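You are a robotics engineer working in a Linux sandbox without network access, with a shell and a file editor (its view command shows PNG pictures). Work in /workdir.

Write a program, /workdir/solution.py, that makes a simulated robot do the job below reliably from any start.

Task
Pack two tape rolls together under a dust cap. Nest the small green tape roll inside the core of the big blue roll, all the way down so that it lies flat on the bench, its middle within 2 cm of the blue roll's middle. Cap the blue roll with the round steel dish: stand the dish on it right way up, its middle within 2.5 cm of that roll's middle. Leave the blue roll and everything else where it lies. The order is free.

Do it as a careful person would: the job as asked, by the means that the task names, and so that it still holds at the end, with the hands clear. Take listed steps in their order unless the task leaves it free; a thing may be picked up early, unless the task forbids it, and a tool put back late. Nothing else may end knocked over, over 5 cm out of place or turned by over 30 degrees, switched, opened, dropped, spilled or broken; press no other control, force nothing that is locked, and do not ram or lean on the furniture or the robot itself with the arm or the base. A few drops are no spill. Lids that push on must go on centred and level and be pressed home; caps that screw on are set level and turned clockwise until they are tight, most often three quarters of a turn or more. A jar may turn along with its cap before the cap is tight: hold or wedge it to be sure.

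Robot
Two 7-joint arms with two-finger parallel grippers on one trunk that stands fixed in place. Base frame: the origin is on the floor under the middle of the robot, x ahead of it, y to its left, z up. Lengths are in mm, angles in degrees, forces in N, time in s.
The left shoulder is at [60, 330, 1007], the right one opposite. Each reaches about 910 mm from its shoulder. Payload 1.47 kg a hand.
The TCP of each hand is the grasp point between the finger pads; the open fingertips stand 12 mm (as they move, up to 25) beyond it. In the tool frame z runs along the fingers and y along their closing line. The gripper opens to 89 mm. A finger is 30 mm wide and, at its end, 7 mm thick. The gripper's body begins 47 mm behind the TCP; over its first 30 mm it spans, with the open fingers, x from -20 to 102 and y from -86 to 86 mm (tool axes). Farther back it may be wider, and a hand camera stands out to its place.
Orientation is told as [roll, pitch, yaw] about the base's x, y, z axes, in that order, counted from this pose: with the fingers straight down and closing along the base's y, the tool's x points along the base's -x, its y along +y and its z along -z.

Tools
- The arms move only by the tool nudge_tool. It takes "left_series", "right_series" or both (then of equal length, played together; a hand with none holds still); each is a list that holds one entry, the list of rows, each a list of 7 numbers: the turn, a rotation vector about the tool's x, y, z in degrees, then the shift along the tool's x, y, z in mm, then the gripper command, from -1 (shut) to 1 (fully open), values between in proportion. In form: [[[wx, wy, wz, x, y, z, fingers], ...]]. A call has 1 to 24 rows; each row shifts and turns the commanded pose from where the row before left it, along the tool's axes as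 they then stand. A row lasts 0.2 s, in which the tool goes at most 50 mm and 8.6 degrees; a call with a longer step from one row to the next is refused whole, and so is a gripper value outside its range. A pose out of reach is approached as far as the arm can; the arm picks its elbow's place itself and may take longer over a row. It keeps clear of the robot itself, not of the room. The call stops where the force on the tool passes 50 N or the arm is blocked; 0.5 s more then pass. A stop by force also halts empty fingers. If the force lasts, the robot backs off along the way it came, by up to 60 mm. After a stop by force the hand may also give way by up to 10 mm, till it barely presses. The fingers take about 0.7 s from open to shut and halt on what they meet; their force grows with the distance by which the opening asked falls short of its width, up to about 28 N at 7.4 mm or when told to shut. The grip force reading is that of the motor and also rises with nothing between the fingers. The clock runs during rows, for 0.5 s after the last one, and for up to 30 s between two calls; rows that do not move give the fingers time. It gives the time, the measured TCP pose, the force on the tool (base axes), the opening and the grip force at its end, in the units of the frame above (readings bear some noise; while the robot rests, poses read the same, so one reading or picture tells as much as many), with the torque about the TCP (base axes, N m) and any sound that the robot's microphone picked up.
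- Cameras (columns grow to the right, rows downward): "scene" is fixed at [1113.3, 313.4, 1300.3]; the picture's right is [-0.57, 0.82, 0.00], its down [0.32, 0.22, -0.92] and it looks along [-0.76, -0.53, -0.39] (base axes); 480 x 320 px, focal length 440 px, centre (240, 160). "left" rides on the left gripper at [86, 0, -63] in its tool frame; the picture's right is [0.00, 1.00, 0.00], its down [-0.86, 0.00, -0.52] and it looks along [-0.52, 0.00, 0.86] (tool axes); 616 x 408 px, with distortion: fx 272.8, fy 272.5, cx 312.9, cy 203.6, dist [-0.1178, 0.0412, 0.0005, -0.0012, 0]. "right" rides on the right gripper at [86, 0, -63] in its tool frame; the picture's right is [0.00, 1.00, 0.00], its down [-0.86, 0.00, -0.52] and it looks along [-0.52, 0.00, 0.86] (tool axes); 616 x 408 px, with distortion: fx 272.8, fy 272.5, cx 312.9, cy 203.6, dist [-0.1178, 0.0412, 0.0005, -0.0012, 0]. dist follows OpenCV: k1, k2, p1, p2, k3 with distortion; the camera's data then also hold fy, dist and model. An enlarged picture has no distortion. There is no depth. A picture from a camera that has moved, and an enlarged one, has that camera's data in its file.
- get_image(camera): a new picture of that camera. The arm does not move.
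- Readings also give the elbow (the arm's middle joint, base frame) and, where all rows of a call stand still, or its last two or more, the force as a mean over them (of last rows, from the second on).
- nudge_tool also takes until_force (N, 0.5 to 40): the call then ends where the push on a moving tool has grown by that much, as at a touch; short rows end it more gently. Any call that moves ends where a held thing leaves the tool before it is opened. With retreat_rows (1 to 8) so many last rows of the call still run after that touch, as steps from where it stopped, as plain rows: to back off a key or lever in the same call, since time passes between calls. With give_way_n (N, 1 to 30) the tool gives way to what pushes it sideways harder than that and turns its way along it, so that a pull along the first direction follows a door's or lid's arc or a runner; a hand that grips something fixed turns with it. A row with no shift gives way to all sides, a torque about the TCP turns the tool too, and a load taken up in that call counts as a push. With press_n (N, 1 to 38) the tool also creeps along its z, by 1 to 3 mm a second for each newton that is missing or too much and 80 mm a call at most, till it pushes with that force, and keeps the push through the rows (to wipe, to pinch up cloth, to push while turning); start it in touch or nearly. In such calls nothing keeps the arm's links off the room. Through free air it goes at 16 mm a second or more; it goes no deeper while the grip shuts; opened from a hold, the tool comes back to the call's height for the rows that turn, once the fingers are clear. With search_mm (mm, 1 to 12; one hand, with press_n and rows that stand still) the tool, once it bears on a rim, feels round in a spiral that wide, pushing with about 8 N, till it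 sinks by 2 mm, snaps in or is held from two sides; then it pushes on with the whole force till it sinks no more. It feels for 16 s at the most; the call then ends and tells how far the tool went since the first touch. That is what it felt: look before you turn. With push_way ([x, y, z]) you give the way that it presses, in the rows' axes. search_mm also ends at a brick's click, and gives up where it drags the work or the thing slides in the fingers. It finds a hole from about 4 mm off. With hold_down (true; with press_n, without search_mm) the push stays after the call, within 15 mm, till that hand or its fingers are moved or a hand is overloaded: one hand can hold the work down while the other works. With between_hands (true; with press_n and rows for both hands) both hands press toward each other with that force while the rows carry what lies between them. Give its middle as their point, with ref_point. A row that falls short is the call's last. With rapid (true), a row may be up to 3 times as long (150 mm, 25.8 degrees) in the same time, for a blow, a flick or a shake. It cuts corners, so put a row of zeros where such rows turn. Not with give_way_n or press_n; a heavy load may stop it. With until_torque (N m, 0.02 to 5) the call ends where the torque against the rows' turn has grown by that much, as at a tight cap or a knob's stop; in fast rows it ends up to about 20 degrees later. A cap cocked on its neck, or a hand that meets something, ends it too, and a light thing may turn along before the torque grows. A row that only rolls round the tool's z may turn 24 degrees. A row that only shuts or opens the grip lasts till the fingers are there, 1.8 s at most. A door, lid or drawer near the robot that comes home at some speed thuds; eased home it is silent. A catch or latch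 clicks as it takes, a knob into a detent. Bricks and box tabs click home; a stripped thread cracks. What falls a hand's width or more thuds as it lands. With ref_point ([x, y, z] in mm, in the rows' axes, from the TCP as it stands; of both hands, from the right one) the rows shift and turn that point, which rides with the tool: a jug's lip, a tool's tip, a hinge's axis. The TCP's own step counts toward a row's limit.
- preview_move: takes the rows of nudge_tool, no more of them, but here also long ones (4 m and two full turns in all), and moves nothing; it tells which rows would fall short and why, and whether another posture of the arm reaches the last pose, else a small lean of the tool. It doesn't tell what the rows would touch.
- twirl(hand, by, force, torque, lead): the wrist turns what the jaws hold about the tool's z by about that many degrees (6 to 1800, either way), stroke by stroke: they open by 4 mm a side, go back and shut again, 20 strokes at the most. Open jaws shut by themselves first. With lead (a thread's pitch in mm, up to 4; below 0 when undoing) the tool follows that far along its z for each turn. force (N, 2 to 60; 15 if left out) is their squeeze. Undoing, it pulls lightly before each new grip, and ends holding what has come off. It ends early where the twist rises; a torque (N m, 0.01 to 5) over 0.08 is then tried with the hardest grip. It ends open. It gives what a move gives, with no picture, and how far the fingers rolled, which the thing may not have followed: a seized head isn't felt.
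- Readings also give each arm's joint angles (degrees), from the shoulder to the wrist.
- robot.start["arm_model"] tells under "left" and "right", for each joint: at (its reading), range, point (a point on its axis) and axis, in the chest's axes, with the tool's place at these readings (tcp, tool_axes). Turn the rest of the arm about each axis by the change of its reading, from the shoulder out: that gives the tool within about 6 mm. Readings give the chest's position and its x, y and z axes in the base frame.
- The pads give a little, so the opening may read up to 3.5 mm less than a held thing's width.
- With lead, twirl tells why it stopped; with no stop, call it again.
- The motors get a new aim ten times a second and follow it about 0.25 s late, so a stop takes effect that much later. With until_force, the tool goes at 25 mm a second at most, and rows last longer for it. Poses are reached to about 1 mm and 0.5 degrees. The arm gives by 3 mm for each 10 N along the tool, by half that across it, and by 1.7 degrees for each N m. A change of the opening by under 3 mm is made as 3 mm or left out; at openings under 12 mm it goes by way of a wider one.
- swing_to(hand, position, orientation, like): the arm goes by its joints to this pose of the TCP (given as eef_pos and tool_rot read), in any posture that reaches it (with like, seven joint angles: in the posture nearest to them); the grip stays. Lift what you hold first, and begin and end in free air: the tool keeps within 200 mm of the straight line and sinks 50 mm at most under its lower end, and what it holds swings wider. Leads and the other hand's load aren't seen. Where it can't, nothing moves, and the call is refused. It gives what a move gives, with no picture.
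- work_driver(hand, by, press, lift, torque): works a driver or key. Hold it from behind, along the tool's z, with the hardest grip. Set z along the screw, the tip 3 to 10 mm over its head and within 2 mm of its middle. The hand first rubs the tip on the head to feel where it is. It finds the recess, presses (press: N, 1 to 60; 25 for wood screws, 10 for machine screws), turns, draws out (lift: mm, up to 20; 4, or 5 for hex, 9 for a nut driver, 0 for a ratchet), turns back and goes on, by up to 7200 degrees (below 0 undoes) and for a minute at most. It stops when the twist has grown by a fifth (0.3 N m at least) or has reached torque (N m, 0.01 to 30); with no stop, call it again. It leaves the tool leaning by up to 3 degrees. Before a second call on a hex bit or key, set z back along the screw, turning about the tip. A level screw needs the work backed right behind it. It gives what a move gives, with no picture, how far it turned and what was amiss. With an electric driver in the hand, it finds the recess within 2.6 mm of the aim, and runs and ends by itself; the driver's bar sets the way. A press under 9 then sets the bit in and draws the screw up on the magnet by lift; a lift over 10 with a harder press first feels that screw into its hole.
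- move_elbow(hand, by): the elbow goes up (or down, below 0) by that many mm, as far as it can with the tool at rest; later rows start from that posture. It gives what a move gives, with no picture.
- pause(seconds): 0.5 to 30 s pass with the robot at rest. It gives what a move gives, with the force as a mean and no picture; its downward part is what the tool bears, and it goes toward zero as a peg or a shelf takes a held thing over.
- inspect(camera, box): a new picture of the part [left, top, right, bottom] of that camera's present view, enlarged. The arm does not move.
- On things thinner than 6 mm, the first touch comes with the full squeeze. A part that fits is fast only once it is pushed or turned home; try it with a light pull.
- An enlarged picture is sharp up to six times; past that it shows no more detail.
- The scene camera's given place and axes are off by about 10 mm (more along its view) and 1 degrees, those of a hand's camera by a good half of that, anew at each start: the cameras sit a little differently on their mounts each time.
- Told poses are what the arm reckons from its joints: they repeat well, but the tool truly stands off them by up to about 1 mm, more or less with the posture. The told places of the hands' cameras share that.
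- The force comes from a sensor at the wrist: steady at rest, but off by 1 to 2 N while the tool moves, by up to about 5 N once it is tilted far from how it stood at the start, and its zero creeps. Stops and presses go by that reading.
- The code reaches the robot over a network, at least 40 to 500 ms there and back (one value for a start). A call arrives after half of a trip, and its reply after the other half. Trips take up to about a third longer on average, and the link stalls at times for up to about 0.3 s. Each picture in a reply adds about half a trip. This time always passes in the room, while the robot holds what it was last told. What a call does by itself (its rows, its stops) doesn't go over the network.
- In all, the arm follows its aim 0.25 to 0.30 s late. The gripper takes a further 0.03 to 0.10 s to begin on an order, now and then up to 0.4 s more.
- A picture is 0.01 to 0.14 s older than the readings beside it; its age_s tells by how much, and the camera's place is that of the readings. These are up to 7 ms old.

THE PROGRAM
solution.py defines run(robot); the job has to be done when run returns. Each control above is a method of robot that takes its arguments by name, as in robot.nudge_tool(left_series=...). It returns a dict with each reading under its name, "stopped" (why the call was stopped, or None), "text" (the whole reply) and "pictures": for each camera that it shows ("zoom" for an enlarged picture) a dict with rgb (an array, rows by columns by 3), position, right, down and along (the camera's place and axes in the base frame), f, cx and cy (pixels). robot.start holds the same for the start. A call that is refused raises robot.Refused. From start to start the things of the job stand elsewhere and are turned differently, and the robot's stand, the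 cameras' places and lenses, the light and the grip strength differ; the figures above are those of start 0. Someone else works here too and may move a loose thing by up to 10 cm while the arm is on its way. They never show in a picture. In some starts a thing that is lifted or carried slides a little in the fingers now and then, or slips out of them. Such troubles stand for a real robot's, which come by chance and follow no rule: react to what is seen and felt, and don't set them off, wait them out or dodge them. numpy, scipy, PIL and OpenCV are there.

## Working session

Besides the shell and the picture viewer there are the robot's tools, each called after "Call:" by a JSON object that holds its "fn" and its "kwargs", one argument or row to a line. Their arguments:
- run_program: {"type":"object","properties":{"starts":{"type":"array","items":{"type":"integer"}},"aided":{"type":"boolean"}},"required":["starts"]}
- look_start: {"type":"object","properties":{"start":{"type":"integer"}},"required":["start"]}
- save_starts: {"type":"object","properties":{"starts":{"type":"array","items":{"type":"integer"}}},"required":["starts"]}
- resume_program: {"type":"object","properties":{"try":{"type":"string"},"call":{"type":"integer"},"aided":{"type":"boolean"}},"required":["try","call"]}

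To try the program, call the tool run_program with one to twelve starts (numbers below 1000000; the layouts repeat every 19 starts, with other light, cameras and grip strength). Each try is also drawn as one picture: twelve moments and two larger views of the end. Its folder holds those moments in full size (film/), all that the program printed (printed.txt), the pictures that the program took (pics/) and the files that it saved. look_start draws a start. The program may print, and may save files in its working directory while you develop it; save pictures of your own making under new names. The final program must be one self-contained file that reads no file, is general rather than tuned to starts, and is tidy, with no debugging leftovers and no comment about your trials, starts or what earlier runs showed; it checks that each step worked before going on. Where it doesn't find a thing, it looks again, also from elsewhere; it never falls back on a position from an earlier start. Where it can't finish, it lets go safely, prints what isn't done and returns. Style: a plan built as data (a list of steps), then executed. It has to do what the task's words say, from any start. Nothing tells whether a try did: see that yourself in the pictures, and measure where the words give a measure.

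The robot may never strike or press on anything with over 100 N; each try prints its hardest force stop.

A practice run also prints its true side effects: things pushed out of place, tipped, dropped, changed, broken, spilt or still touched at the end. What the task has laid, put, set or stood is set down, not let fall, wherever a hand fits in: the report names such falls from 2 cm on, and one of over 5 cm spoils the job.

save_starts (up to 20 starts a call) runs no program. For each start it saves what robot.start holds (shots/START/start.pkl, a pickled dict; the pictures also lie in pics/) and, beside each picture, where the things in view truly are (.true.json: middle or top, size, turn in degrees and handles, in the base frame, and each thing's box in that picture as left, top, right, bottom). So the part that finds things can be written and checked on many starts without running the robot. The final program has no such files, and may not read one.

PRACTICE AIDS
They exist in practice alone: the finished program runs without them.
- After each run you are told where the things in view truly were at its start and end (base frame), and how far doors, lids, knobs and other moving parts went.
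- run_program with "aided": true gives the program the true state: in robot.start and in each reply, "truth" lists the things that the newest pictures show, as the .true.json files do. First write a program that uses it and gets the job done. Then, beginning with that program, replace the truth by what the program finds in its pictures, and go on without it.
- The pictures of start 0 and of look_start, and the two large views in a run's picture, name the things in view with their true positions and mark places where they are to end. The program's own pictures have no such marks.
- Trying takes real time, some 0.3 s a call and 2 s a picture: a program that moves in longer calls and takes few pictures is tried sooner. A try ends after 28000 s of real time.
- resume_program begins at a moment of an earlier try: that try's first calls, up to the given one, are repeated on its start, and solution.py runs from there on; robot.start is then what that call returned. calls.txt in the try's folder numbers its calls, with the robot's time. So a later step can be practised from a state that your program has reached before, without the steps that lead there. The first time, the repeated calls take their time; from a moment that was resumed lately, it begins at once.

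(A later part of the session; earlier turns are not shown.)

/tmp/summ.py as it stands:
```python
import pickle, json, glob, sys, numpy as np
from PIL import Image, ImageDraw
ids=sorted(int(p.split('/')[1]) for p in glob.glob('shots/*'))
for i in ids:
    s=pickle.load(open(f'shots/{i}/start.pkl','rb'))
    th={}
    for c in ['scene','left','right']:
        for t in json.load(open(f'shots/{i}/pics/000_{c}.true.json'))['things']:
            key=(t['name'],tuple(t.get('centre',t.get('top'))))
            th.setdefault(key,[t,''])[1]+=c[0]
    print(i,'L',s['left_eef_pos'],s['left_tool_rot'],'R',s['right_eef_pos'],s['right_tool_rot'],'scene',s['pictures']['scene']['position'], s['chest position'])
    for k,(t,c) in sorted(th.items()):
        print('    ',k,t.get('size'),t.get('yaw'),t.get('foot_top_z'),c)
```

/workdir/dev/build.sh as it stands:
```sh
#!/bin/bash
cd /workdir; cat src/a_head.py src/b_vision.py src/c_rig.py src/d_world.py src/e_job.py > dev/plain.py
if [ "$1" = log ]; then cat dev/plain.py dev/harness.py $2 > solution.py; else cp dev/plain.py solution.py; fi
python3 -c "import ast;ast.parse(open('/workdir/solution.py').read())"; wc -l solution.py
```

```bash
cd /workdir; cat src/e_job.py; cat dev/harness.py dev/exp_drop.py dev/summ.py dev/view.sh dev/pp.py
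```

```text
# ---------------------------------------------------------------- the job's state

LOOK_HEIGHT = 130.0
HOVER_GAP = 12.0
MAX_PLANS = 24
MAX_FRUITLESS_PLANS = 6
PARKING = {hand: Pose(np.array([380.0, side * 480.0, 1130.0]), turn("z", side * 55.0) @ TOOL_DOWN)
           for hand, side in SIDES.items()}
LOOKOUTS = [(hand, Pose(np.array([x, side * y, 1130.0]), turn("y", -10.0) @ TOOL_DOWN))
            for hand, side in SIDES.items() for x, y in ((520.0, 130.0), (540.0, 430.0), (620.0, 260.0))]


@dataclass
class Transfer:
    """One hand brings one thing to a spot on the bench or, with no spot, to the blue roll."""
    hand: str
    kind: Kind
    spot: np.ndarray = None
    grasp: Grasp = None
    taken_at: Pose = None


class Job:
    """What the steps share: the robot, what is known of the bench, and the transfer under way."""

    def __init__(self, robot):
        self.rig = Rig(robot)
        self.world = World()
        self.transfer = None

    def grip_pose(self, transfer):
        return tool_on(frame_of(self.world.things[transfer.kind]), transfer.grasp.grip)

    def holds(self, transfer):
        least, most = HELD_OPENING[transfer.kind]
        return self.rig.asked_opening[transfer.hand] == 0.0 and least < self.rig.opening(transfer.hand) < most

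    def sight(self, view, kind):
        """Finds the thing in a close view and notes its place; returns how far it lies from the last one."""
        before, thing = self.world.things.get(kind), self.world.find(view, kind)
        if thing is None:
            raise StepFailed(f"the {kind.name} does not show where it should")
        self.world.things[kind] = thing
        return thing.shift_from(before)

    def sight_blue(self, view, over):
        """Notes the blue roll's place if the view shows it under that other thing; tells whether it does."""
        blue = self.world.find_blue_under(view) if over is DISH else self.world.find(view, BLUE)
        if blue:
            self.world.things[BLUE] = blue
        return bool(blue)


# ---------------------------------------------------------------- steps

def other_hand(hand):
    return HANDS[1 - HANDS.index(hand)]


def park(job, hand):
    job.rig.swing(hand, PARKING[hand])


def look_out(job, hand, lookout):
    park(job, other_hand(hand))
    job.rig.swing(hand, lookout)
    return job.rig.look(hand, calibrate=True)


def survey(job, thorough):
    """Looks from one place after another until everything has been seen; if thorough, from all of them."""
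    job.world.overviews = []
    views = [job.rig.look(camera, calibrate=True) for camera in (*HANDS, "scene")]
    further_views = (look_out(job, hand, lookout) for hand, lookout in LOOKOUTS)
    missing = job.world.take_overview(views + list(further_views) if thorough else views, [DISH, BLUE, GREEN])
    while missing:
        view = next(further_views, None)
        if view is None:
            raise StepFailed("not found: " + ", ".join(kind.name for kind in missing))
        missing = job.world.take_overview([view], missing)


def make_room(job, transfer):
    job.transfer = transfer
    park(job, other_hand(transfer.hand))


def settle_grasp(job, transfer, views=()):
    world, hand, kind = job.world, transfer.hand, transfer.kind
    transfer.grasp = choose_grasp(job.rig.arms[hand], world, kind, transfer.spot, views)
    if transfer.grasp is None:
        raise StepFailed(f"the {hand} hand has no grasp on the {kind.name}")


def approach(job, transfer):
    """Looks down on the thing, and settles on a grasp that keeps the fingers off whatever lies beside it."""
    rig, world, hand, kind = job.rig, job.world, transfer.hand, transfer.kind
    settle_grasp(job, transfer)
    rig.swing(hand, job.grip_pose(transfer).shifted(LOOK_HEIGHT * UP))
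    rig.set_fingers(hand, APPROACH_OPENING[kind])
    view = rig.look(hand, calibrate=True)
    world.gauge_bench([view])
    job.sight(view, kind)
    world.note_others(view, kind)
    settle_grasp(job, transfer, [view, *world.overviews])


def hover(job, transfer):
    """Brings the fingertips just over the thing, and corrects until a look finds it right under them."""
    rig, hand, kind = job.rig, transfer.hand, transfer.kind
    for tolerance in (2.5, 3.5, 5.0):
        rig.move(hand, backed_off(job.grip_pose(transfer), kind))
        moved = job.sight(rig.look(hand), kind)
        if moved < tolerance:
            return
        if moved > 15.0:
            break
    raise StepFailed(f"the {kind.name} has been moved")


def descend(job, transfer):
    """Feels down to the grip. Beside the green roll, a light touch of the bench gives its exact height."""
    rig, world, hand, kind = job.rig, job.world, transfer.hand, transfer.kind
    grip = job.grip_pose(transfer)
    if kind is GREEN and not world.bench_touched and world.lies_flat(world.things[kind], world.bench):
        beyond = lowest(grip, rig.opening(hand)) - world.bench + 7.0
        touched = rig.feel(hand, grip.position - beyond * UP - rig.tool(hand).position)
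        height = lowest(rig.tool(hand), rig.opening(hand))
        blocked = not touched or height > world.bench + 7.0
        if not blocked:
            world.set_bench(height)
            world.bench_touched = True
            rig.move(hand, job.grip_pose(transfer), speed=60.0)
    else:
        rig.feel(hand, grip.position - rig.tool(hand).position)
        blocked = pose_gap(rig.tool(hand), grip)[0] > 6.0
    if blocked:
        world.barred_grips.append(grip)
        raise StepFailed(f"the fingers did not get down beside the {kind.name}")
    if job.sight(rig.look(hand), kind) > 7.0:
        raise StepFailed(f"the {kind.name} is not between the fingers")


def close(job, transfer):
    job.rig.set_fingers(transfer.hand, 0.0)
    transfer.taken_at = job.rig.tool(transfer.hand)
    if not job.holds(transfer):
        raise StepFailed(f"the fingers did not close on the {transfer.kind.name}")


def carry_to(job, transfer, foot, spin=0.0, speed=150.0):
    """Brings the held thing, upright, with its foot to that point; then checks how it hangs."""
    rig, world, hand, kind = job.rig, job.world, transfer.hand, transfer.kind
    grip = grip_of(rig.tool(hand), world.things[kind])
    rig.move(hand, tool_on(Pose(foot, turn("z", spin)), grip), speed)
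    if not job.holds(transfer):
        raise StepFailed(f"the {kind.name} has slipped out of the fingers")
    world.things[kind] = thing_in(rig.tool(hand), grip, kind)
    view = rig.look(hand)
    world.things[kind] = world.find_held(view, kind) or world.things[kind]
    return view


def carry_level(job, transfer):
    """The height for the held thing's foot on its way: low, but over whatever is known to stand there."""
    world, kind = job.world, transfer.kind
    start, goal = world.things[kind].foot, world.goal_of(kind, transfer.spot)
    way = np.linspace(start[:2], goal[:2], 30)
    tops = [other.highest for other in world.things.values()
            if other.kind is not kind and np.hypot(*(way - other.top[:2]).T).min() < kind.radius + other.kind.radius + 8.0]
    return max([world.bench + CARRY_HEIGHT[kind], *(top + HOVER_GAP for top in tops)])


def lift(job, transfer):
    foot = job.world.things[transfer.kind].foot
    carry_to(job, transfer, np.append(foot[:2], carry_level(job, transfer)), speed=100.0)


def carry(job, transfer):
    """Carries the thing until it is about to pass over its goal's edge."""
    world, kind = job.world, transfer.kind
    foot, goal = world.things[kind].foot, world.goal_of(kind, transfer.spot)
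    way = (goal - foot)[:2]
    short = min(norm(way), kind.radius + BLUE.radius + 10.0)
    stop = np.append(goal[:2] - short * way / max(norm(way), 1e-6), carry_level(job, transfer))
    view = carry_to(job, transfer, stop, transfer.grasp.spin)
    if transfer.spot is None:
        world.things[BLUE] = world.find(view, BLUE) or world.things[BLUE]


def align(job, transfer):
    """Centres the held thing over its goal, going by pictures that show both."""
    world, kind = job.world, transfer.kind
    for _ in range(6):
        goal = world.goal_of(kind, transfer.spot)
        view = carry_to(job, transfer, np.append(goal[:2], carry_level(job, transfer)), speed=100.0)
        if transfer.spot is not None:
            return
        if not job.sight_blue(view, kind):
            raise StepFailed("the blue roll does not show where it should")
        if world.things[kind].offset_from(world.things[BLUE]) < ALIGNED[kind] and world.things[kind].tilt < 5.0:
            return
    raise StepFailed(f"the {kind.name} could not be centred over the blue roll")


def lower(job, transfer):
    """Feels down until the thing stands, or the fingers stand on the blue roll with the green one inside."""
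    rig, world, hand, kind = job.rig, job.world, transfer.hand, transfer.kind
    grip = grip_of(rig.tool(hand), world.things[kind])
    goal = world.goal_of(kind, transfer.spot)
    touched = rig.feel(hand, (goal[2] - 12.0 - world.things[kind].foot[2]) * UP, SET_DOWN_FORCE)
    if not job.holds(transfer):
        raise StepFailed(f"the {kind.name} has slipped out of the fingers")
    world.things[kind] = thing_in(rig.tool(hand), grip, kind)
    if not touched or world.things[kind].foot[2] > goal[2] + 6.0:
        raise StepFailed(f"the {kind.name} did not come down where it should")
    if transfer.spot is None and job.sight_blue(rig.look(hand), kind):
        if world.things[kind].offset_from(world.things[BLUE]) > PLACED:
            raise StepFailed("the blue roll has been moved")


def release(job, transfer):
    """Opens the fingers, if they are shut, and draws them out along their own line."""
    rig, hand, kind = job.rig, transfer.hand, transfer.kind
    if rig.asked_opening[hand] == 0.0:
        rig.set_fingers(hand, RELEASE_OPENING[kind])
    if lowest(rig.tool(hand), rig.opening(hand)) < job.world.blue_top + DISH.height + HOVER_GAP:
        rig.move(hand, backed_off(rig.tool(hand), kind), speed=100.0)


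def confirm(job, transfer):
    world, kind = job.world, transfer.kind
    view = job.rig.look(transfer.hand)
    job.sight(view, kind)
    if transfer.spot is None:
        job.sight_blue(view, kind)
        if kind is GREEN:
            world.green_inside = world.nested()
        if not (world.green_inside if kind is GREEN else world.capped()):
            raise StepFailed(f"the {kind.name} does not lie as it should")


def rise(job, transfer):
    rig, hand = job.rig, transfer.hand
    job.transfer = None
    way = job.world.bench + LOOK_HEIGHT + 20.0 - lowest(rig.tool(hand), rig.opening(hand))
    if way > 0.0:
        rig.move(hand, rig.arms[hand].within_reach(rig.tool(hand).shifted(way * UP)))


def push_in(job, transfer):
    """Slides the green roll off the blue one's edge into the core, with the back of the shut fingers."""
    rig, world, hand = job.rig, job.world, transfer.hand
    rig.swing(hand, pushing_poses(rig.arms[hand], world)[0].shifted(LOOK_HEIGHT * UP))
    rig.set_fingers(hand, FULL_OPENING)
    view = rig.look(hand, calibrate=True)
    job.sight(view, BLUE)
    job.sight(view, GREEN)
    if world.leans_in_core():
        first, last = pushing_poses(rig.arms[hand], world)
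        rig.move(hand, first.shifted(GREEN.radius * UP), opening=0.0)
        if not rig.feel(hand, -GREEN.radius * UP):
            rig.feel(hand, last.position - first.position)
        rig.move(hand, rig.tool(hand).shifted(GREEN.radius * UP), speed=100.0)


def let_go(job):
    """After a failure: sets down what the hand holds, where it was taken if it can, and lifts the hand clear."""
    rig, transfer = job.rig, job.transfer
    if transfer is None:
        return
    hand, kind = transfer.hand, transfer.kind
    with suppress(StepFailed):
        rig.pause()
    if job.holds(transfer):
        level = transfer.taken_at.position[2] + CARRY_HEIGHT[kind]
        with suppress(StepFailed):
            rig.move(hand, rig.tool(hand).shifted(max(level - rig.tool(hand).position[2], 0.0) * UP), speed=100.0)
            rig.move(hand, transfer.taken_at.shifted(CARRY_HEIGHT[kind] * UP), speed=150.0)
        with suppress(StepFailed):
            rig.feel(hand, (job.world.bench - lowest(rig.tool(hand), rig.opening(hand))) * UP, SET_DOWN_FORCE)
    for action in (release, rise):
        with suppress(StepFailed):
            action(job, transfer)


# ---------------------------------------------------------------- the plan

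@dataclass
class Step:
    action: Callable
    transfer: Transfer


BRINGING = (make_room, approach, hover, descend, close, lift, carry, align, lower, release, confirm, rise)
PUSHING_IN = (make_room, push_in, release, confirm, rise)


def steps_of(transfer, actions=BRINGING):
    return [Step(action, transfer) for action in actions]


def foresee(world, kind, spot=None):
    """The bench as it will be once the thing stands on that spot or at the blue roll."""
    return replace(world, things={**world.things, kind: Thing(kind, world.goal_of(kind, spot) + kind.height * UP)})


def best_transfer(arms, world, kind, spot=None):
    """The transfer with the hand that does it best; None if neither can."""
    grasps = {hand: grasp for hand in HANDS if (grasp := choose_grasp(arms[hand], world, kind, spot))}
    return Transfer(min(grasps, key=lambda hand: grasps[hand].cost), kind, spot) if grasps else None


def transfer_aside(arms, world, kind):
    """A transfer to a bare spot of the bench from which a hand can go on to the blue roll."""
    for spot in world.free_spots(world.things[kind])[:8]:
        transfer = best_transfer(arms, world, kind, spot)
        if transfer and best_transfer(arms, foresee(world, kind, spot), kind):
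            return transfer
    raise StepFailed(f"no hand can bring the {kind.name} to the blue roll")


def steps_to_blue(arms, world, kind):
    """The steps that bring a thing to the blue roll, by way of the bench where no hand reaches both."""
    if transfer := best_transfer(arms, world, kind):
        return steps_of(transfer)
    aside = transfer_aside(arms, world, kind)
    return steps_of(aside) + steps_to_blue(arms, foresee(world, kind, aside.spot), kind)


def make_plan(arms, world):
    """The steps that finish the job, going by what was last seen."""
    plan = []
    if not world.green_inside:
        if world.blue_is_covered():
            aside = transfer_aside(arms, world, DISH)
            plan += steps_of(aside)
            world = foresee(world, DISH, aside.spot)
        if world.leans_in_core():
            hand = min(HANDS, key=lambda hand: norm(arms[hand].shoulder - world.things[BLUE].top))
            plan += steps_of(Transfer(hand, GREEN), PUSHING_IN)
        else:
            plan += steps_to_blue(arms, world, GREEN)
        world = foresee(world, GREEN)
    if not world.capped():
        plan += steps_to_blue(arms, world, DISH)
    return plan


def run(robot):
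    job, fruitless = Job(robot), 0
    for _ in range(MAX_PLANS):
        try:
            survey(job, thorough=fruitless >= 2)
            for step in make_plan(job.rig.arms, job.world):
                step.action(job, step.transfer)
            break
        except StepFailed as failure:
            print(f"Setback: {failure}.")
            fruitless = 0 if job.transfer and job.transfer.taken_at else fruitless + 1
            let_go(job)
        if fruitless > MAX_FRUITLESS_PLANS:
            break
    for hand in HANDS:
        with suppress(StepFailed):
            park(job, hand)
    if not job.world.green_inside:
        print("Not done: the green roll is not nested in the blue roll.")
    if not job.world.capped():
        print("Not done: the dish does not cap the blue roll.")


# ---- dev harness
import pickle, time, traceback
_f = open('out.txt', 'w'); _say = print
def log(*a): _f.write(' '.join(map(str, a)) + '\n'); _f.flush()
def print(*a): log('!!!', *a); _say(str(a[0])[:70])
np.set_printoptions(suppress=True, precision=1, linewidth=200)
class Proxy:
    def __init__(s, robot):
        s.r = robot; s.start = robot.start; s.Refused = robot.Refused; s.truth = {}; s.n = 0; s.pics = []; s.last = robot.start; s.take(robot.start)
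    def take(s, rep):
        th = rep.get('truth', [])
        for t in th:
            if t['name'] == 'parts dish': s.truth[DISH] = t
            if t['name'] == 'masking tape': s.truth[BLUE] = t
        front = [t for t in th if t['name'] == 'bench front']
        if front: s.x0 = front[0]['top'][0]
        tp = [t for t in th if t['name'] == 'insulating tape' and not (t['yaw'] == -90 and t['tilt'] == 0 and t['centre'][2] == 869)] or [t for t in th if t['name'] == 'insulating tape' and len([u for u in th if u['name'] == 'insulating tape']) == 2 and t['centre'][1] == max(u['centre'][1] for u in th if u['name'] == 'insulating tape')]
        if tp: s.truth[GREEN] = tp[0]
    def tr(s): return ' '.join(f"{k.colour[0]}{[int(x) for x in t['centre']]}{'/%d' % t['tilt'] if t['tilt'] else ''}" for k, t in s.truth.items()).replace(', ', ',')
    def __getattr__(s, name):
        def call(**k):
            s.n += 1
            try: rep = getattr(s.r, name)(**k)
            except s.Refused as e: log('  REFUSED', name, e); raise
            s.take(rep)
            h = k.get('hand') or ('left' if 'left_series' in k else 'right' if 'right_series' in k else None)
            if name == 'get_image':
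                s.pics.append((s.n, s.step, rep, {a: b for a, b in s.last.items() if a != 'pictures'}, {a.name: b for a, b in s.truth.items()})); log('  ', s.n, 'pic', k['camera'])
            elif h and h + '_eef_pos' in rep:
                s.last = rep
                extra = [x for x in rep['text'].split('\n') if not x.startswith(('t:', 'left_', 'right_', 'chest', 'left joints', 'right joints'))]
                log('  ', s.n, name[:5], 't', rep['t'], h[0], rep[h + '_eef_pos'], [round(x) for x in rep[h + '_tool_rot']], 'F', rep[h + '_contact_force'], 'o', rep[h + '_opening'], rep[h + '_gripper_force'], s.tr(), str(extra)[:200].replace('the force on the tool changed by as much as was asked', 'TOUCH')[:90] if extra else '')
            return rep
        return call
def _wrap(fn):
    def go(job, *a, **kw):
        p = job.rig.robot; p.step = fn.__name__; t0 = time.process_time()
        log('>', fn.__name__, *(f'{x.hand} {x.kind.name}' for x in a if isinstance(x, Transfer)))
        try: return fn(job, *a, **kw)
        finally:
            log('   =', f'cpu {time.process_time() - t0:.1f} bench {job.world.bench or 0:.1f}', *(f"| {k.colour[0]} {t.middle - p.truth[k]['centre'] if k in p.truth else t.middle} t{t.tilt:.0f} s{t.support:.2f}" for k, t in job.world.things.items()),
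                *([job.rig.mount_error, job.transfer and job.transfer.grasp and (round(job.transfer.grasp.cost, 1), job.transfer.grasp.spin)] if fn.__name__ in ('approach',) else []))
    return go
_steps_of = steps_of
def steps_of(t, actions=BRINGING): return _steps_of(t, [_wrap(_hooks.get(a.__name__, a)) for a in actions])
_hooks = {}
survey = _wrap(survey); let_go = _wrap(let_go)
_run = run
def run(robot):
    p = Proxy(robot); p.step = ''
    try: _run(p)
    except Exception: log(traceback.format_exc()); raise
    finally: pickle.dump(p.pics, open('pics.pkl', 'wb'))

_lower = lower; _count = [0]
def lower(job, t):
    if t.kind is KIND and _count[0] < TIMES and t.spot is None:
        seed = int(abs(job.rig.robot.start['right_eef_pos'][1] * 10 + job.world.things[BLUE].top[0] // 20)) + _count[0]; _count[0] += 1
        rng = np.random.default_rng(seed); d = rng.uniform(*RANGE); a = rng.uniform(0, 6.28)
        if KIND is DISH or d > 40: a = rng.uniform(0.3, 1.9) * (1 if KIND is DISH else -1)
        log('DROP', round(d), round(math.degrees(a)))
        job.rig.move(t.hand, job.rig.tool(t.hand).shifted(np.array([d * math.cos(a), d * math.sin(a), 0])), 100.0)
        job.rig._play(t.hand, [[0.0] * 6 + [RELEASE_OPENING[KIND] / 44.4 - 1]] * 2)
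        raise StepFailed('TEST DROP')
    return _lower(job, t)
_hooks['lower'] = lower
import sys,re,glob,numpy as np
for d in sorted(glob.glob(f'/workdir/runs/{sys.argv[1]}_start*'),key=lambda s:int(s.split('start')[-1])):
    L=open(d+'/out.txt').read().split('\n'); step=''; o=[]; first=None; last=None; fmax=0; g0=None
    def tr(l):
        return {k:(np.array(eval('['+v+']')),t) for k,v,t in re.findall(r' ([sbg])\[([-\d,]+)\](/\d+)?',l)}
    for l in L:
        if l.startswith('>'): step=l[2:]
        elif l.startswith('!!!'): o.append('!'+l[4:40])
        elif ' F [' in l:
            T=tr(l); first=first or T; last=T
            fmax=max(fmax,np.linalg.norm(eval(re.search(r'F (\[.*?\])',l).group(1))))
            if step.startswith('lower') and 'green' in step and 'g' in T: o.append(f"gdrop{T['g'][0][2]-869}")
            if step.startswith('lower') and 'dish' in step and 's' in T: o.append(f"slow{T['s'][0][2]-906}{T['s'][1]}")
            if step.startswith('release') and 'green' in step and 'g' in T and 'b' in T: g0=np.linalg.norm((T['g'][0]-T['b'][0])[:2]),T['g'][0][2],T['g'][1]
            if step.startswith(('lift','carry','align')) and 'dish' in step and 's' in T and T['s'][1] and int(T['s'][1][1:])>2: o.append(step[:2]+T['s'][1])
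        elif l.startswith('   =') and step.startswith('approach'):
            o.append(step.split()[1][0]+step.split()[2][0]+' b'+re.search(r'bench (\S+)',l).group(1)[1:])
        elif l.startswith('   =') and step.startswith('descend') and 'green' in step: o.append('>'+re.search(r'bench (\S+)',l).group(1)[1:])
    print(d.split('start')[-1].rjust(4),'g',g0 and f'{g0[0]:.0f}mm z{g0[1]}{g0[2]}','s',f"{np.linalg.norm((last['s'][0]-last['b'][0])[:2]):.0f}mm z{last['s'][0][2]}{last['s'][1]}" if 's' in last and 'b' in last else '?','bmove',f"{np.linalg.norm(last['b'][0]-first['b'][0]):.0f}" if 'b' in first else '?',f'F{fmax:.0f}',' '.join(o))
#!/bin/bash
# view.sh run from to : compact log
sed -n "$2,$3p" /workdir/runs/$1/out.txt | grep -v "pic \(left\|right\|scene\)" | sed 's/, /,/g; s/= cpu [0-9.]* bench [0-9.]* //; s/nudge t //; s/{.*} //; s/  */ /g; s/stopped in //' | cut -c1-${4:-170}
import pickle,sys,numpy as np
from PIL import Image
ims=[]
for a in sys.argv[2:]:
    run,n=a.split(':')
    for k,step,rep,last,tr in pickle.load(open(f'/workdir/runs/{run}/pics.pkl','rb')):
        if k==int(n): ims.append(Image.fromarray(list(rep['pictures'].values())[0]['rgb']))
c=int(sys.argv[1]); im=Image.new('RGB',(616*c,408*((len(ims)+c-1)//c)))
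for k,i in enumerate(ims): im.paste(i,((k%c)*616,(k//c)*408))
im.save('/tmp/g.png')
```

```bash
cd /workdir; dev/build.sh log; python3 -m pyflakes dev/plain.py 2>&1 | head; awk 'length > 120' dev/plain.py | wc -l
```

```text
1321 solution.py
python3.13: No module named pyflakes
6
```

Call:
{"fn": "run_program", "kwargs": {
  "starts": [20,23,25,27],
  "aided": true
}}

```text
start 20: the program ran to its end; ended at 88 s after 64 calls; force stops 0; side effects: none; picture: runs/011_start20/film.png
truly, at the start (base frame, mm): insulating tape middle [603.0, -143.0, 869.0], turned -132.0 degrees; bench front top [520.0, 225.0, 860.0], turned -90.0 degrees; parts dish middle [515.0, 295.0, 881.0], turned 10.0 degrees; masking tape middle [493.0, -8.0, 872.0], turned -90.0 degrees; vice jaw middle [399.0, -830.0, 930.0], slid to 0.0 (shut 0.0, open 80.0); vice screw bar middle [325.0, -830.0, 906.0], turned to 0.0 degrees (shut 0.0, open -200.0); flux brush middle [688.0, -665.0, 864.0], turned 90.0 degrees; bench scale tare button middle [689.0, -570.0, 879.0], slid to -0.0 (shut 0.0, open 2.0); soldering iron middle [777.0, -760.0, 903.0], turned -90.0 degrees; green splitter board middle [750.0, -660.0, 867.0], turned -90.0 degrees; iron stand middle [775.0, -760.0, 886.0], turned -90.0 degrees; solder reel middle [745.0, -848.0, 872.0], turned -70.0 degrees; bench scale middle [775.0, -515.0, 869.0], turned -90.0 degrees; black battery lead middle [748.0, 316.0, 871.0]; red battery lead middle [751.0, 323.0, 871.0]; flight controller middle [763.0, 312.0, 869.0], turned 46.0 degrees
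truly, at the end (base frame, mm): bench front top [520.0, 225.0, 860.0], turned -90.0 degrees; parts dish middle [493.0, -7.0, 906.0], turned 11.0 degrees; masking tape middle [493.0, -8.0, 872.0], turned -90.0 degrees; insulating tape middle [560.0, -294.0, 869.0], turned -90.0 degrees; vice jaw middle [399.0, -830.0, 930.0], slid to 0.0 (shut 0.0, open 80.0); bench scale tare button middle [689.0, -570.0, 879.0], slid to -0.0 (shut 0.0, open 2.0); battery plug middle [716.0, 426.0, 894.0], turned -90.0 degrees; vice screw bar middle [325.0, -830.0, 906.0], turned to 0.0 degrees (shut 0.0, open -200.0); flight battery middle [716.0, 462.0, 876.0], turned -90.0 degrees; test servo lead middle [714.0, -382.0, 861.0]; servo horn middle [719.0, -312.0, 901.0], turned to 20.0 degrees (shut -62.0, open 62.0); flux brush middle [688.0, -665.0, 864.0], turned 90.0 degrees
truly, parts that move: vice jaw slides from 0 (shut) to 80 (open) mm: 0 at the start, 0 to 0 on the way, 0 at the end; vice screw bar turns from 0 (shut) to -200 (open) degrees: 0 at the start, 0 to 0 on the way, 0 at the end; bench scale tare button slides from 0 (shut) to 2 (open) mm: -0 at the start, -0 to -0 on the way, -0 at the end; aileron trim knob turns from -90 (shut) to 90 (open) degrees: -0 at the start, -0 to -0 on the way, -0 at the end; aileron stick turns from 0 (shut) to 25 (open) degrees: 0 at the start, 0 to 0 on the way, 0 at the end; flap lever turns from -25 (shut) to 25 (open) degrees: -25 at the start, -25 to -25 on the way, -25 at the end; servo horn turns from -62 (shut) to 62 (open) degrees: 20 at the start, 20 to 20 on the way, 20 at the end; tester switch turns from -12 (shut) to 12 (open) degrees: -12 at the start, -12 to -12 on the way, -12 at the end
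Setback: the move was stopped: stopped in row 4 (right hand): the held

start 23: the program ran to its end; ended at 135 s after 91 calls; force stops 0; side effects: none; picture: runs/011_start23/film.png
truly, at the start (base frame, mm): insulating tape middle [437.0, 7.0, 869.0], turned -72.0 degrees; bench front top [520.0, 225.0, 860.0], turned -90.0 degrees; parts dish middle [553.0, 615.0, 881.0], turned -16.0 degrees; masking tape middle [447.0, 185.0, 872.0], turned -90.0 degrees; insulating tape middle [560.0, -68.0, 869.0], turned -90.0 degrees; transmitter switch middle [729.0, -45.0, 905.0], turned to -12.0 degrees (shut -12.0, open 12.0); battery plug middle [716.0, 426.0, 894.0], turned -90.0 degrees; flight battery middle [716.0, 462.0, 876.0], turned -90.0 degrees; flap lever middle [779.0, -54.0, 922.0], turned to -25.0 degrees (shut -25.0, open 25.0); aileron trim knob middle [732.0, -155.0, 910.0], turned to -0.0 degrees (shut -90.0, open 90.0)
truly, at the end (base frame, mm): bench front top [520.0, 225.0, 860.0], turned -90.0 degrees; parts dish middle [446.0, 186.0, 906.0], turned -92.0 degrees; masking tape middle [448.0, 186.0, 872.0], turned -90.0 degrees; vice jaw middle [399.0, -830.0, 930.0], slid to 0.0 (shut 0.0, open 80.0); battery plug middle [716.0, 426.0, 894.0], turned -90.0 degrees; vice screw bar middle [325.0, -830.0, 906.0], turned to 0.0 degrees (shut 0.0, open -200.0); flight battery middle [716.0, 462.0, 876.0], turned -90.0 degrees; test servo lead middle [714.0, -382.0, 861.0]; servo horn middle [719.0, -312.0, 901.0], turned to 20.0 degrees (shut -62.0, open 62.0); flux brush middle [688.0, -665.0, 864.0], turned 90.0 degrees
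truly, parts that move: transmitter switch turns from -12 (shut) to 12 (open) degrees: -12 at the start, -12 to -12 on the way, -12 at the end; flap lever turns from -25 (shut) to 25 (open) degrees: -25 at the start, -25 to -25 on the way, -25 at the end; aileron trim knob turns from -90 (shut) to 90 (open) degrees: -0 at the start, -0 to -0 on the way, -0 at the end; aileron stick turns from 0 (shut) to 25 (open) degrees: 0 at the start, 0 to 0 on the way, 0 at the end; servo horn turns from -62 (shut) to 62 (open) degrees: 20 at the start, 20 to 20 on the way, 20 at the end; vice jaw slides from 0 (shut) to 80 (open) mm: 0 at the start, 0 to 0 on the way, 0 at the end; bench scale tare button slides from 0 (shut) to 2 (open) mm: -0 at the start, -0 to -0 on the way, -0 at the end; vice screw bar turns from 0 (shut) to -200 (open) degrees: 0 at the start, 0 to 0 on the way, 0 at the end
Setback: the green roll has been moved.
Setback: the move was stopped: stopped in row 3 (left hand): the held 
Setback: the move was stopped: stopped in row 9 (left hand): the held

start 25: the program ran to its end; ended at 60 s after 47 calls; force stops 0; side effects: none; picture: runs/011_start25/film.png
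truly, at the start (base frame, mm): insulating tape middle [559.0, -114.0, 869.0], turned 25.0 degrees; bench front top [620.0, 175.0, 860.0], turned -90.0 degrees; parts dish middle [593.0, 388.0, 881.0], turned -70.0 degrees; masking tape middle [531.0, 31.0, 872.0], turned -90.0 degrees; insulating tape middle [660.0, -133.0, 869.0], turned -90.0 degrees
truly, at the end (base frame, mm): bench front top [620.0, 175.0, 860.0], turned -90.0 degrees; parts dish middle [531.0, 32.0, 906.0], turned -69.0 degrees; masking tape middle [531.0, 31.0, 872.0], turned -90.0 degrees
truly, parts that move: transmitter switch turns from -12 (shut) to 12 (open) degrees: -12 at the start, -12 to -12 on the way, -12 at the end; aileron trim knob turns from -90 (shut) to 90 (open) degrees: -0 at the start, -0 to -0 on the way, -0 at the end; flap lever turns from -25 (shut) to 25 (open) degrees: -25 at the start, -25 to -25 on the way, -25 at the end; aileron stick turns from 0 (shut) to 25 (open) degrees: 0 at the start, 0 to 0 on the way, 0 at the end; servo horn turns from -62 (shut) to 62 (open) degrees: 20 at the start, 20 to 20 on the way, 20 at the end; tester switch turns from -12 (shut) to 12 (open) degrees: -12 at the start, -12 to -12 on the way, -12 at the end; tester knob turns from -120 (shut) to 120 (open) degrees: -0 at the start, -0 to -0 on the way, -0 at the end

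start 27: the program ran to its end; ended at 79 s after 47 calls; force stops 0; side effects: none; picture: runs/011_start27/film.png
truly, at the start (base frame, mm): insulating tape middle [538.0, -252.0, 869.0], turned 103.0 degrees; bench front top [520.0, 175.0, 860.0], turned -90.0 degrees; parts dish middle [509.0, 141.0, 881.0], turned -64.0 degrees; masking tape middle [446.0, -71.0, 872.0], turned -90.0 degrees; insulating tape middle [452.0, -300.0, 869.0], turned -90.0 degrees
truly, at the end (base frame, mm): bench front top [520.0, 175.0, 860.0], turned -90.0 degrees; parts dish middle [443.0, -68.0, 906.0], turned -64.0 degrees; masking tape middle [446.0, -71.0, 872.0], turned -90.0 degrees; insulating tape middle [452.0, -300.0, 869.0], turned -90.0 degrees; servo horn middle [719.0, -362.0, 901.0], turned to 20.0 degrees (shut -62.0, open 62.0); flight battery middle [716.0, 412.0, 876.0], turned -90.0 degrees; test servo lead middle [714.0, -432.0, 861.0]; black test servo middle [715.0, -350.0, 879.0], turned -90.0 degrees; vice jaw middle [399.0, -880.0, 930.0], slid to 0.0 (shut 0.0, open 80.0)
truly, parts that move: aileron trim knob turns from -90 (shut) to 90 (open) degrees: -0 at the start, -0 to -0 on the way, -0 at the end; servo horn turns from -62 (shut) to 62 (open) degrees: 20 at the start, 20 to 20 on the way, 20 at the end; transmitter switch turns from -12 (shut) to 12 (open) degrees: -12 at the start, -12 to -12 on the way, -12 at the end; aileron stick turns from 0 (shut) to 25 (open) degrees: 0 at the start, 0 to 0 on the way, 0 at the end; flap lever turns from -25 (shut) to 25 (open) degrees: -25 at the start, -25 to -25 on the way, -25 at the end; tester switch turns from -12 (shut) to 12 (open) degrees: -12 at the start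, -12 to -12 on the way, -12 at the end; tester knob turns from -120 (shut) to 120 (open) degrees: -0 at the start, -0 to -0 on the way, -0 at the end; vice jaw slides from 0 (shut) to 80 (open) mm: 0 at the start, 0 to 0 on the way, 0 at the end
```

```bash
cd /workdir; python3 dev/summ.py 011; dev/view.sh 011_start20 1 200 150 | grep -n -B8 -A14 '!!!' | head -70
```

```text
  20 g 1mm z869 s 1mm z906 bmove 0 F3 rg b59.3 >60.3 !Setback: the move was stopped: stopp rg b60.3 >60.3 gdrop17 rd b60.3 slow0
  23 g 2mm z869 s 2mm z906 bmove 1 F3 rg b57.7 !Setback: the green roll has been mov lg b59.9 >60.3 !Setback: the move was stopped: stopp lg b60.3 >60.3 gdrop11 ld b60.3 !Setback: the move was stopped: stopp ld b60.3 slow0
  25 g 7mm z869 s 1mm z906 bmove 0 F3 rg b59.5 >60.9 gdrop18 ld b60.9 slow0
  27 g 1mm z869 s 4mm z906 bmove 0 F3 rg b59.4 >60.2 gdrop18 ld b60.2 slow0
18- 13 25.2 r [602.8,-144.7,887.9] [0,0,-30] F [0.1,0.0,-0.1] o 60.5 27.8 s[515,295,881] b[493,-8,872] g[603,-144,870] 
19- | s [-1.5 -0.4 0. ] t0 s1.00 | b [ 1.4 -0.3 0.8] t0 s1.00 | g [-0.3 0.2 -0.2] t0 s0.97
20-> lift right green roll
21- 14 26.5 r [602.8,-144.9,925.6] [0,0,-30] F [0.1,-0.1,-0.5] o 59.9 26.6 s[515,295,881] b[493,-8,872] g[602,-144,904] 
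22- | s [-1.5 -0.4 0. ] t0 s1.00 | b [ 1.4 -0.3 0.8] t0 s1.00 | g [ 1.5 -1. -1.5] t0 s0.82
23-> carry right green roll
24- 16 28.4 r [554.2,-83.5,929.1] [0,0,-30] F [0.2,0.3,-0.4] o 39.2 3.1 s[515,295,881] b[493,-8,872] g[561,-81,869] ['row 4 (right hand): the held thing 
25- | s [-1.5 -0.4 0. ] t0 s1.00 | b [ 1.4 -0.3 0.8] t0 s1.00 | g [ 42.5 -64. 33.5] t0 s0.82
26:!!! Setback: the move was stopped: row 4 (right hand): the held thing left the tool; the commanded pose is now the measured one.
27-> let_go
28- 18 31.3 r [554.3,-83.4,929.2] [0,0,-30] F [0.0,0.0,-0.1] o 72.4 0.0 s[515,295,881] b[493,-8,872] g[561,-81,869] 
29- 19 32.6 r [553.8,-83.8,956.2] [0,0,-30] F [-0.3,0.1,0.0] o 72.4 0.1 s[515,295,881] b[493,-8,872] g[561,-81,869] 
30- 20 34.1 r [554.2,-84.2,1027.9] [0,0,-30] F [0.2,-0.1,-0.1] o 72.4 0.0 s[515,295,881] b[493,-8,872] g[561,-81,869] 
31- | s [-1.5 -0.4 0. ] t0 s1.00 | b [ 1.4 -0.3 0.8] t0 s1.00 | g [ 42.5 -64. 33.5] t0 s0.82
32-> survey
33- | s [-1.5 -0.4 0. ] t0 s1.00 | b [ 2. -2.9 0.8] t0 s0.61 | g [ 1.7 -2. 0.8] t0 s0.83
34-> make_room right green roll
35- | s [-1.5 -0.4 0. ] t0 s1.00 | b [ 2. -2.9 0.8] t0 s0.61 | g [ 1.7 -2. 0.8] t0 s0.83
36-> approach right green roll
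37- 24 swing t 39.7 r [562.5,-82.8,1018.3] [0,0,-30] F [0.5,0.4,0.1] o 72.4 0.1 s[515,295,881] b[493,-8,872] g[561,-81,869] 
38- 25 41.0 r [563.0,-83.0,1017.8] [0,0,-30] F [-0.1,0.5,-0.2] o 80.5 0.1 s[515,295,881] b[493,-8,872] g[561,-81,869] 
39- | s [-1.5 -0.4 0. ] t0 s1.00 | b [ 2. -2.9 0.8] t0 s0.61 | g [ 1.8 -2.1 0.8] t0 s0.85 (np.float64(0.1),0.0)
40-> hover right green roll
```

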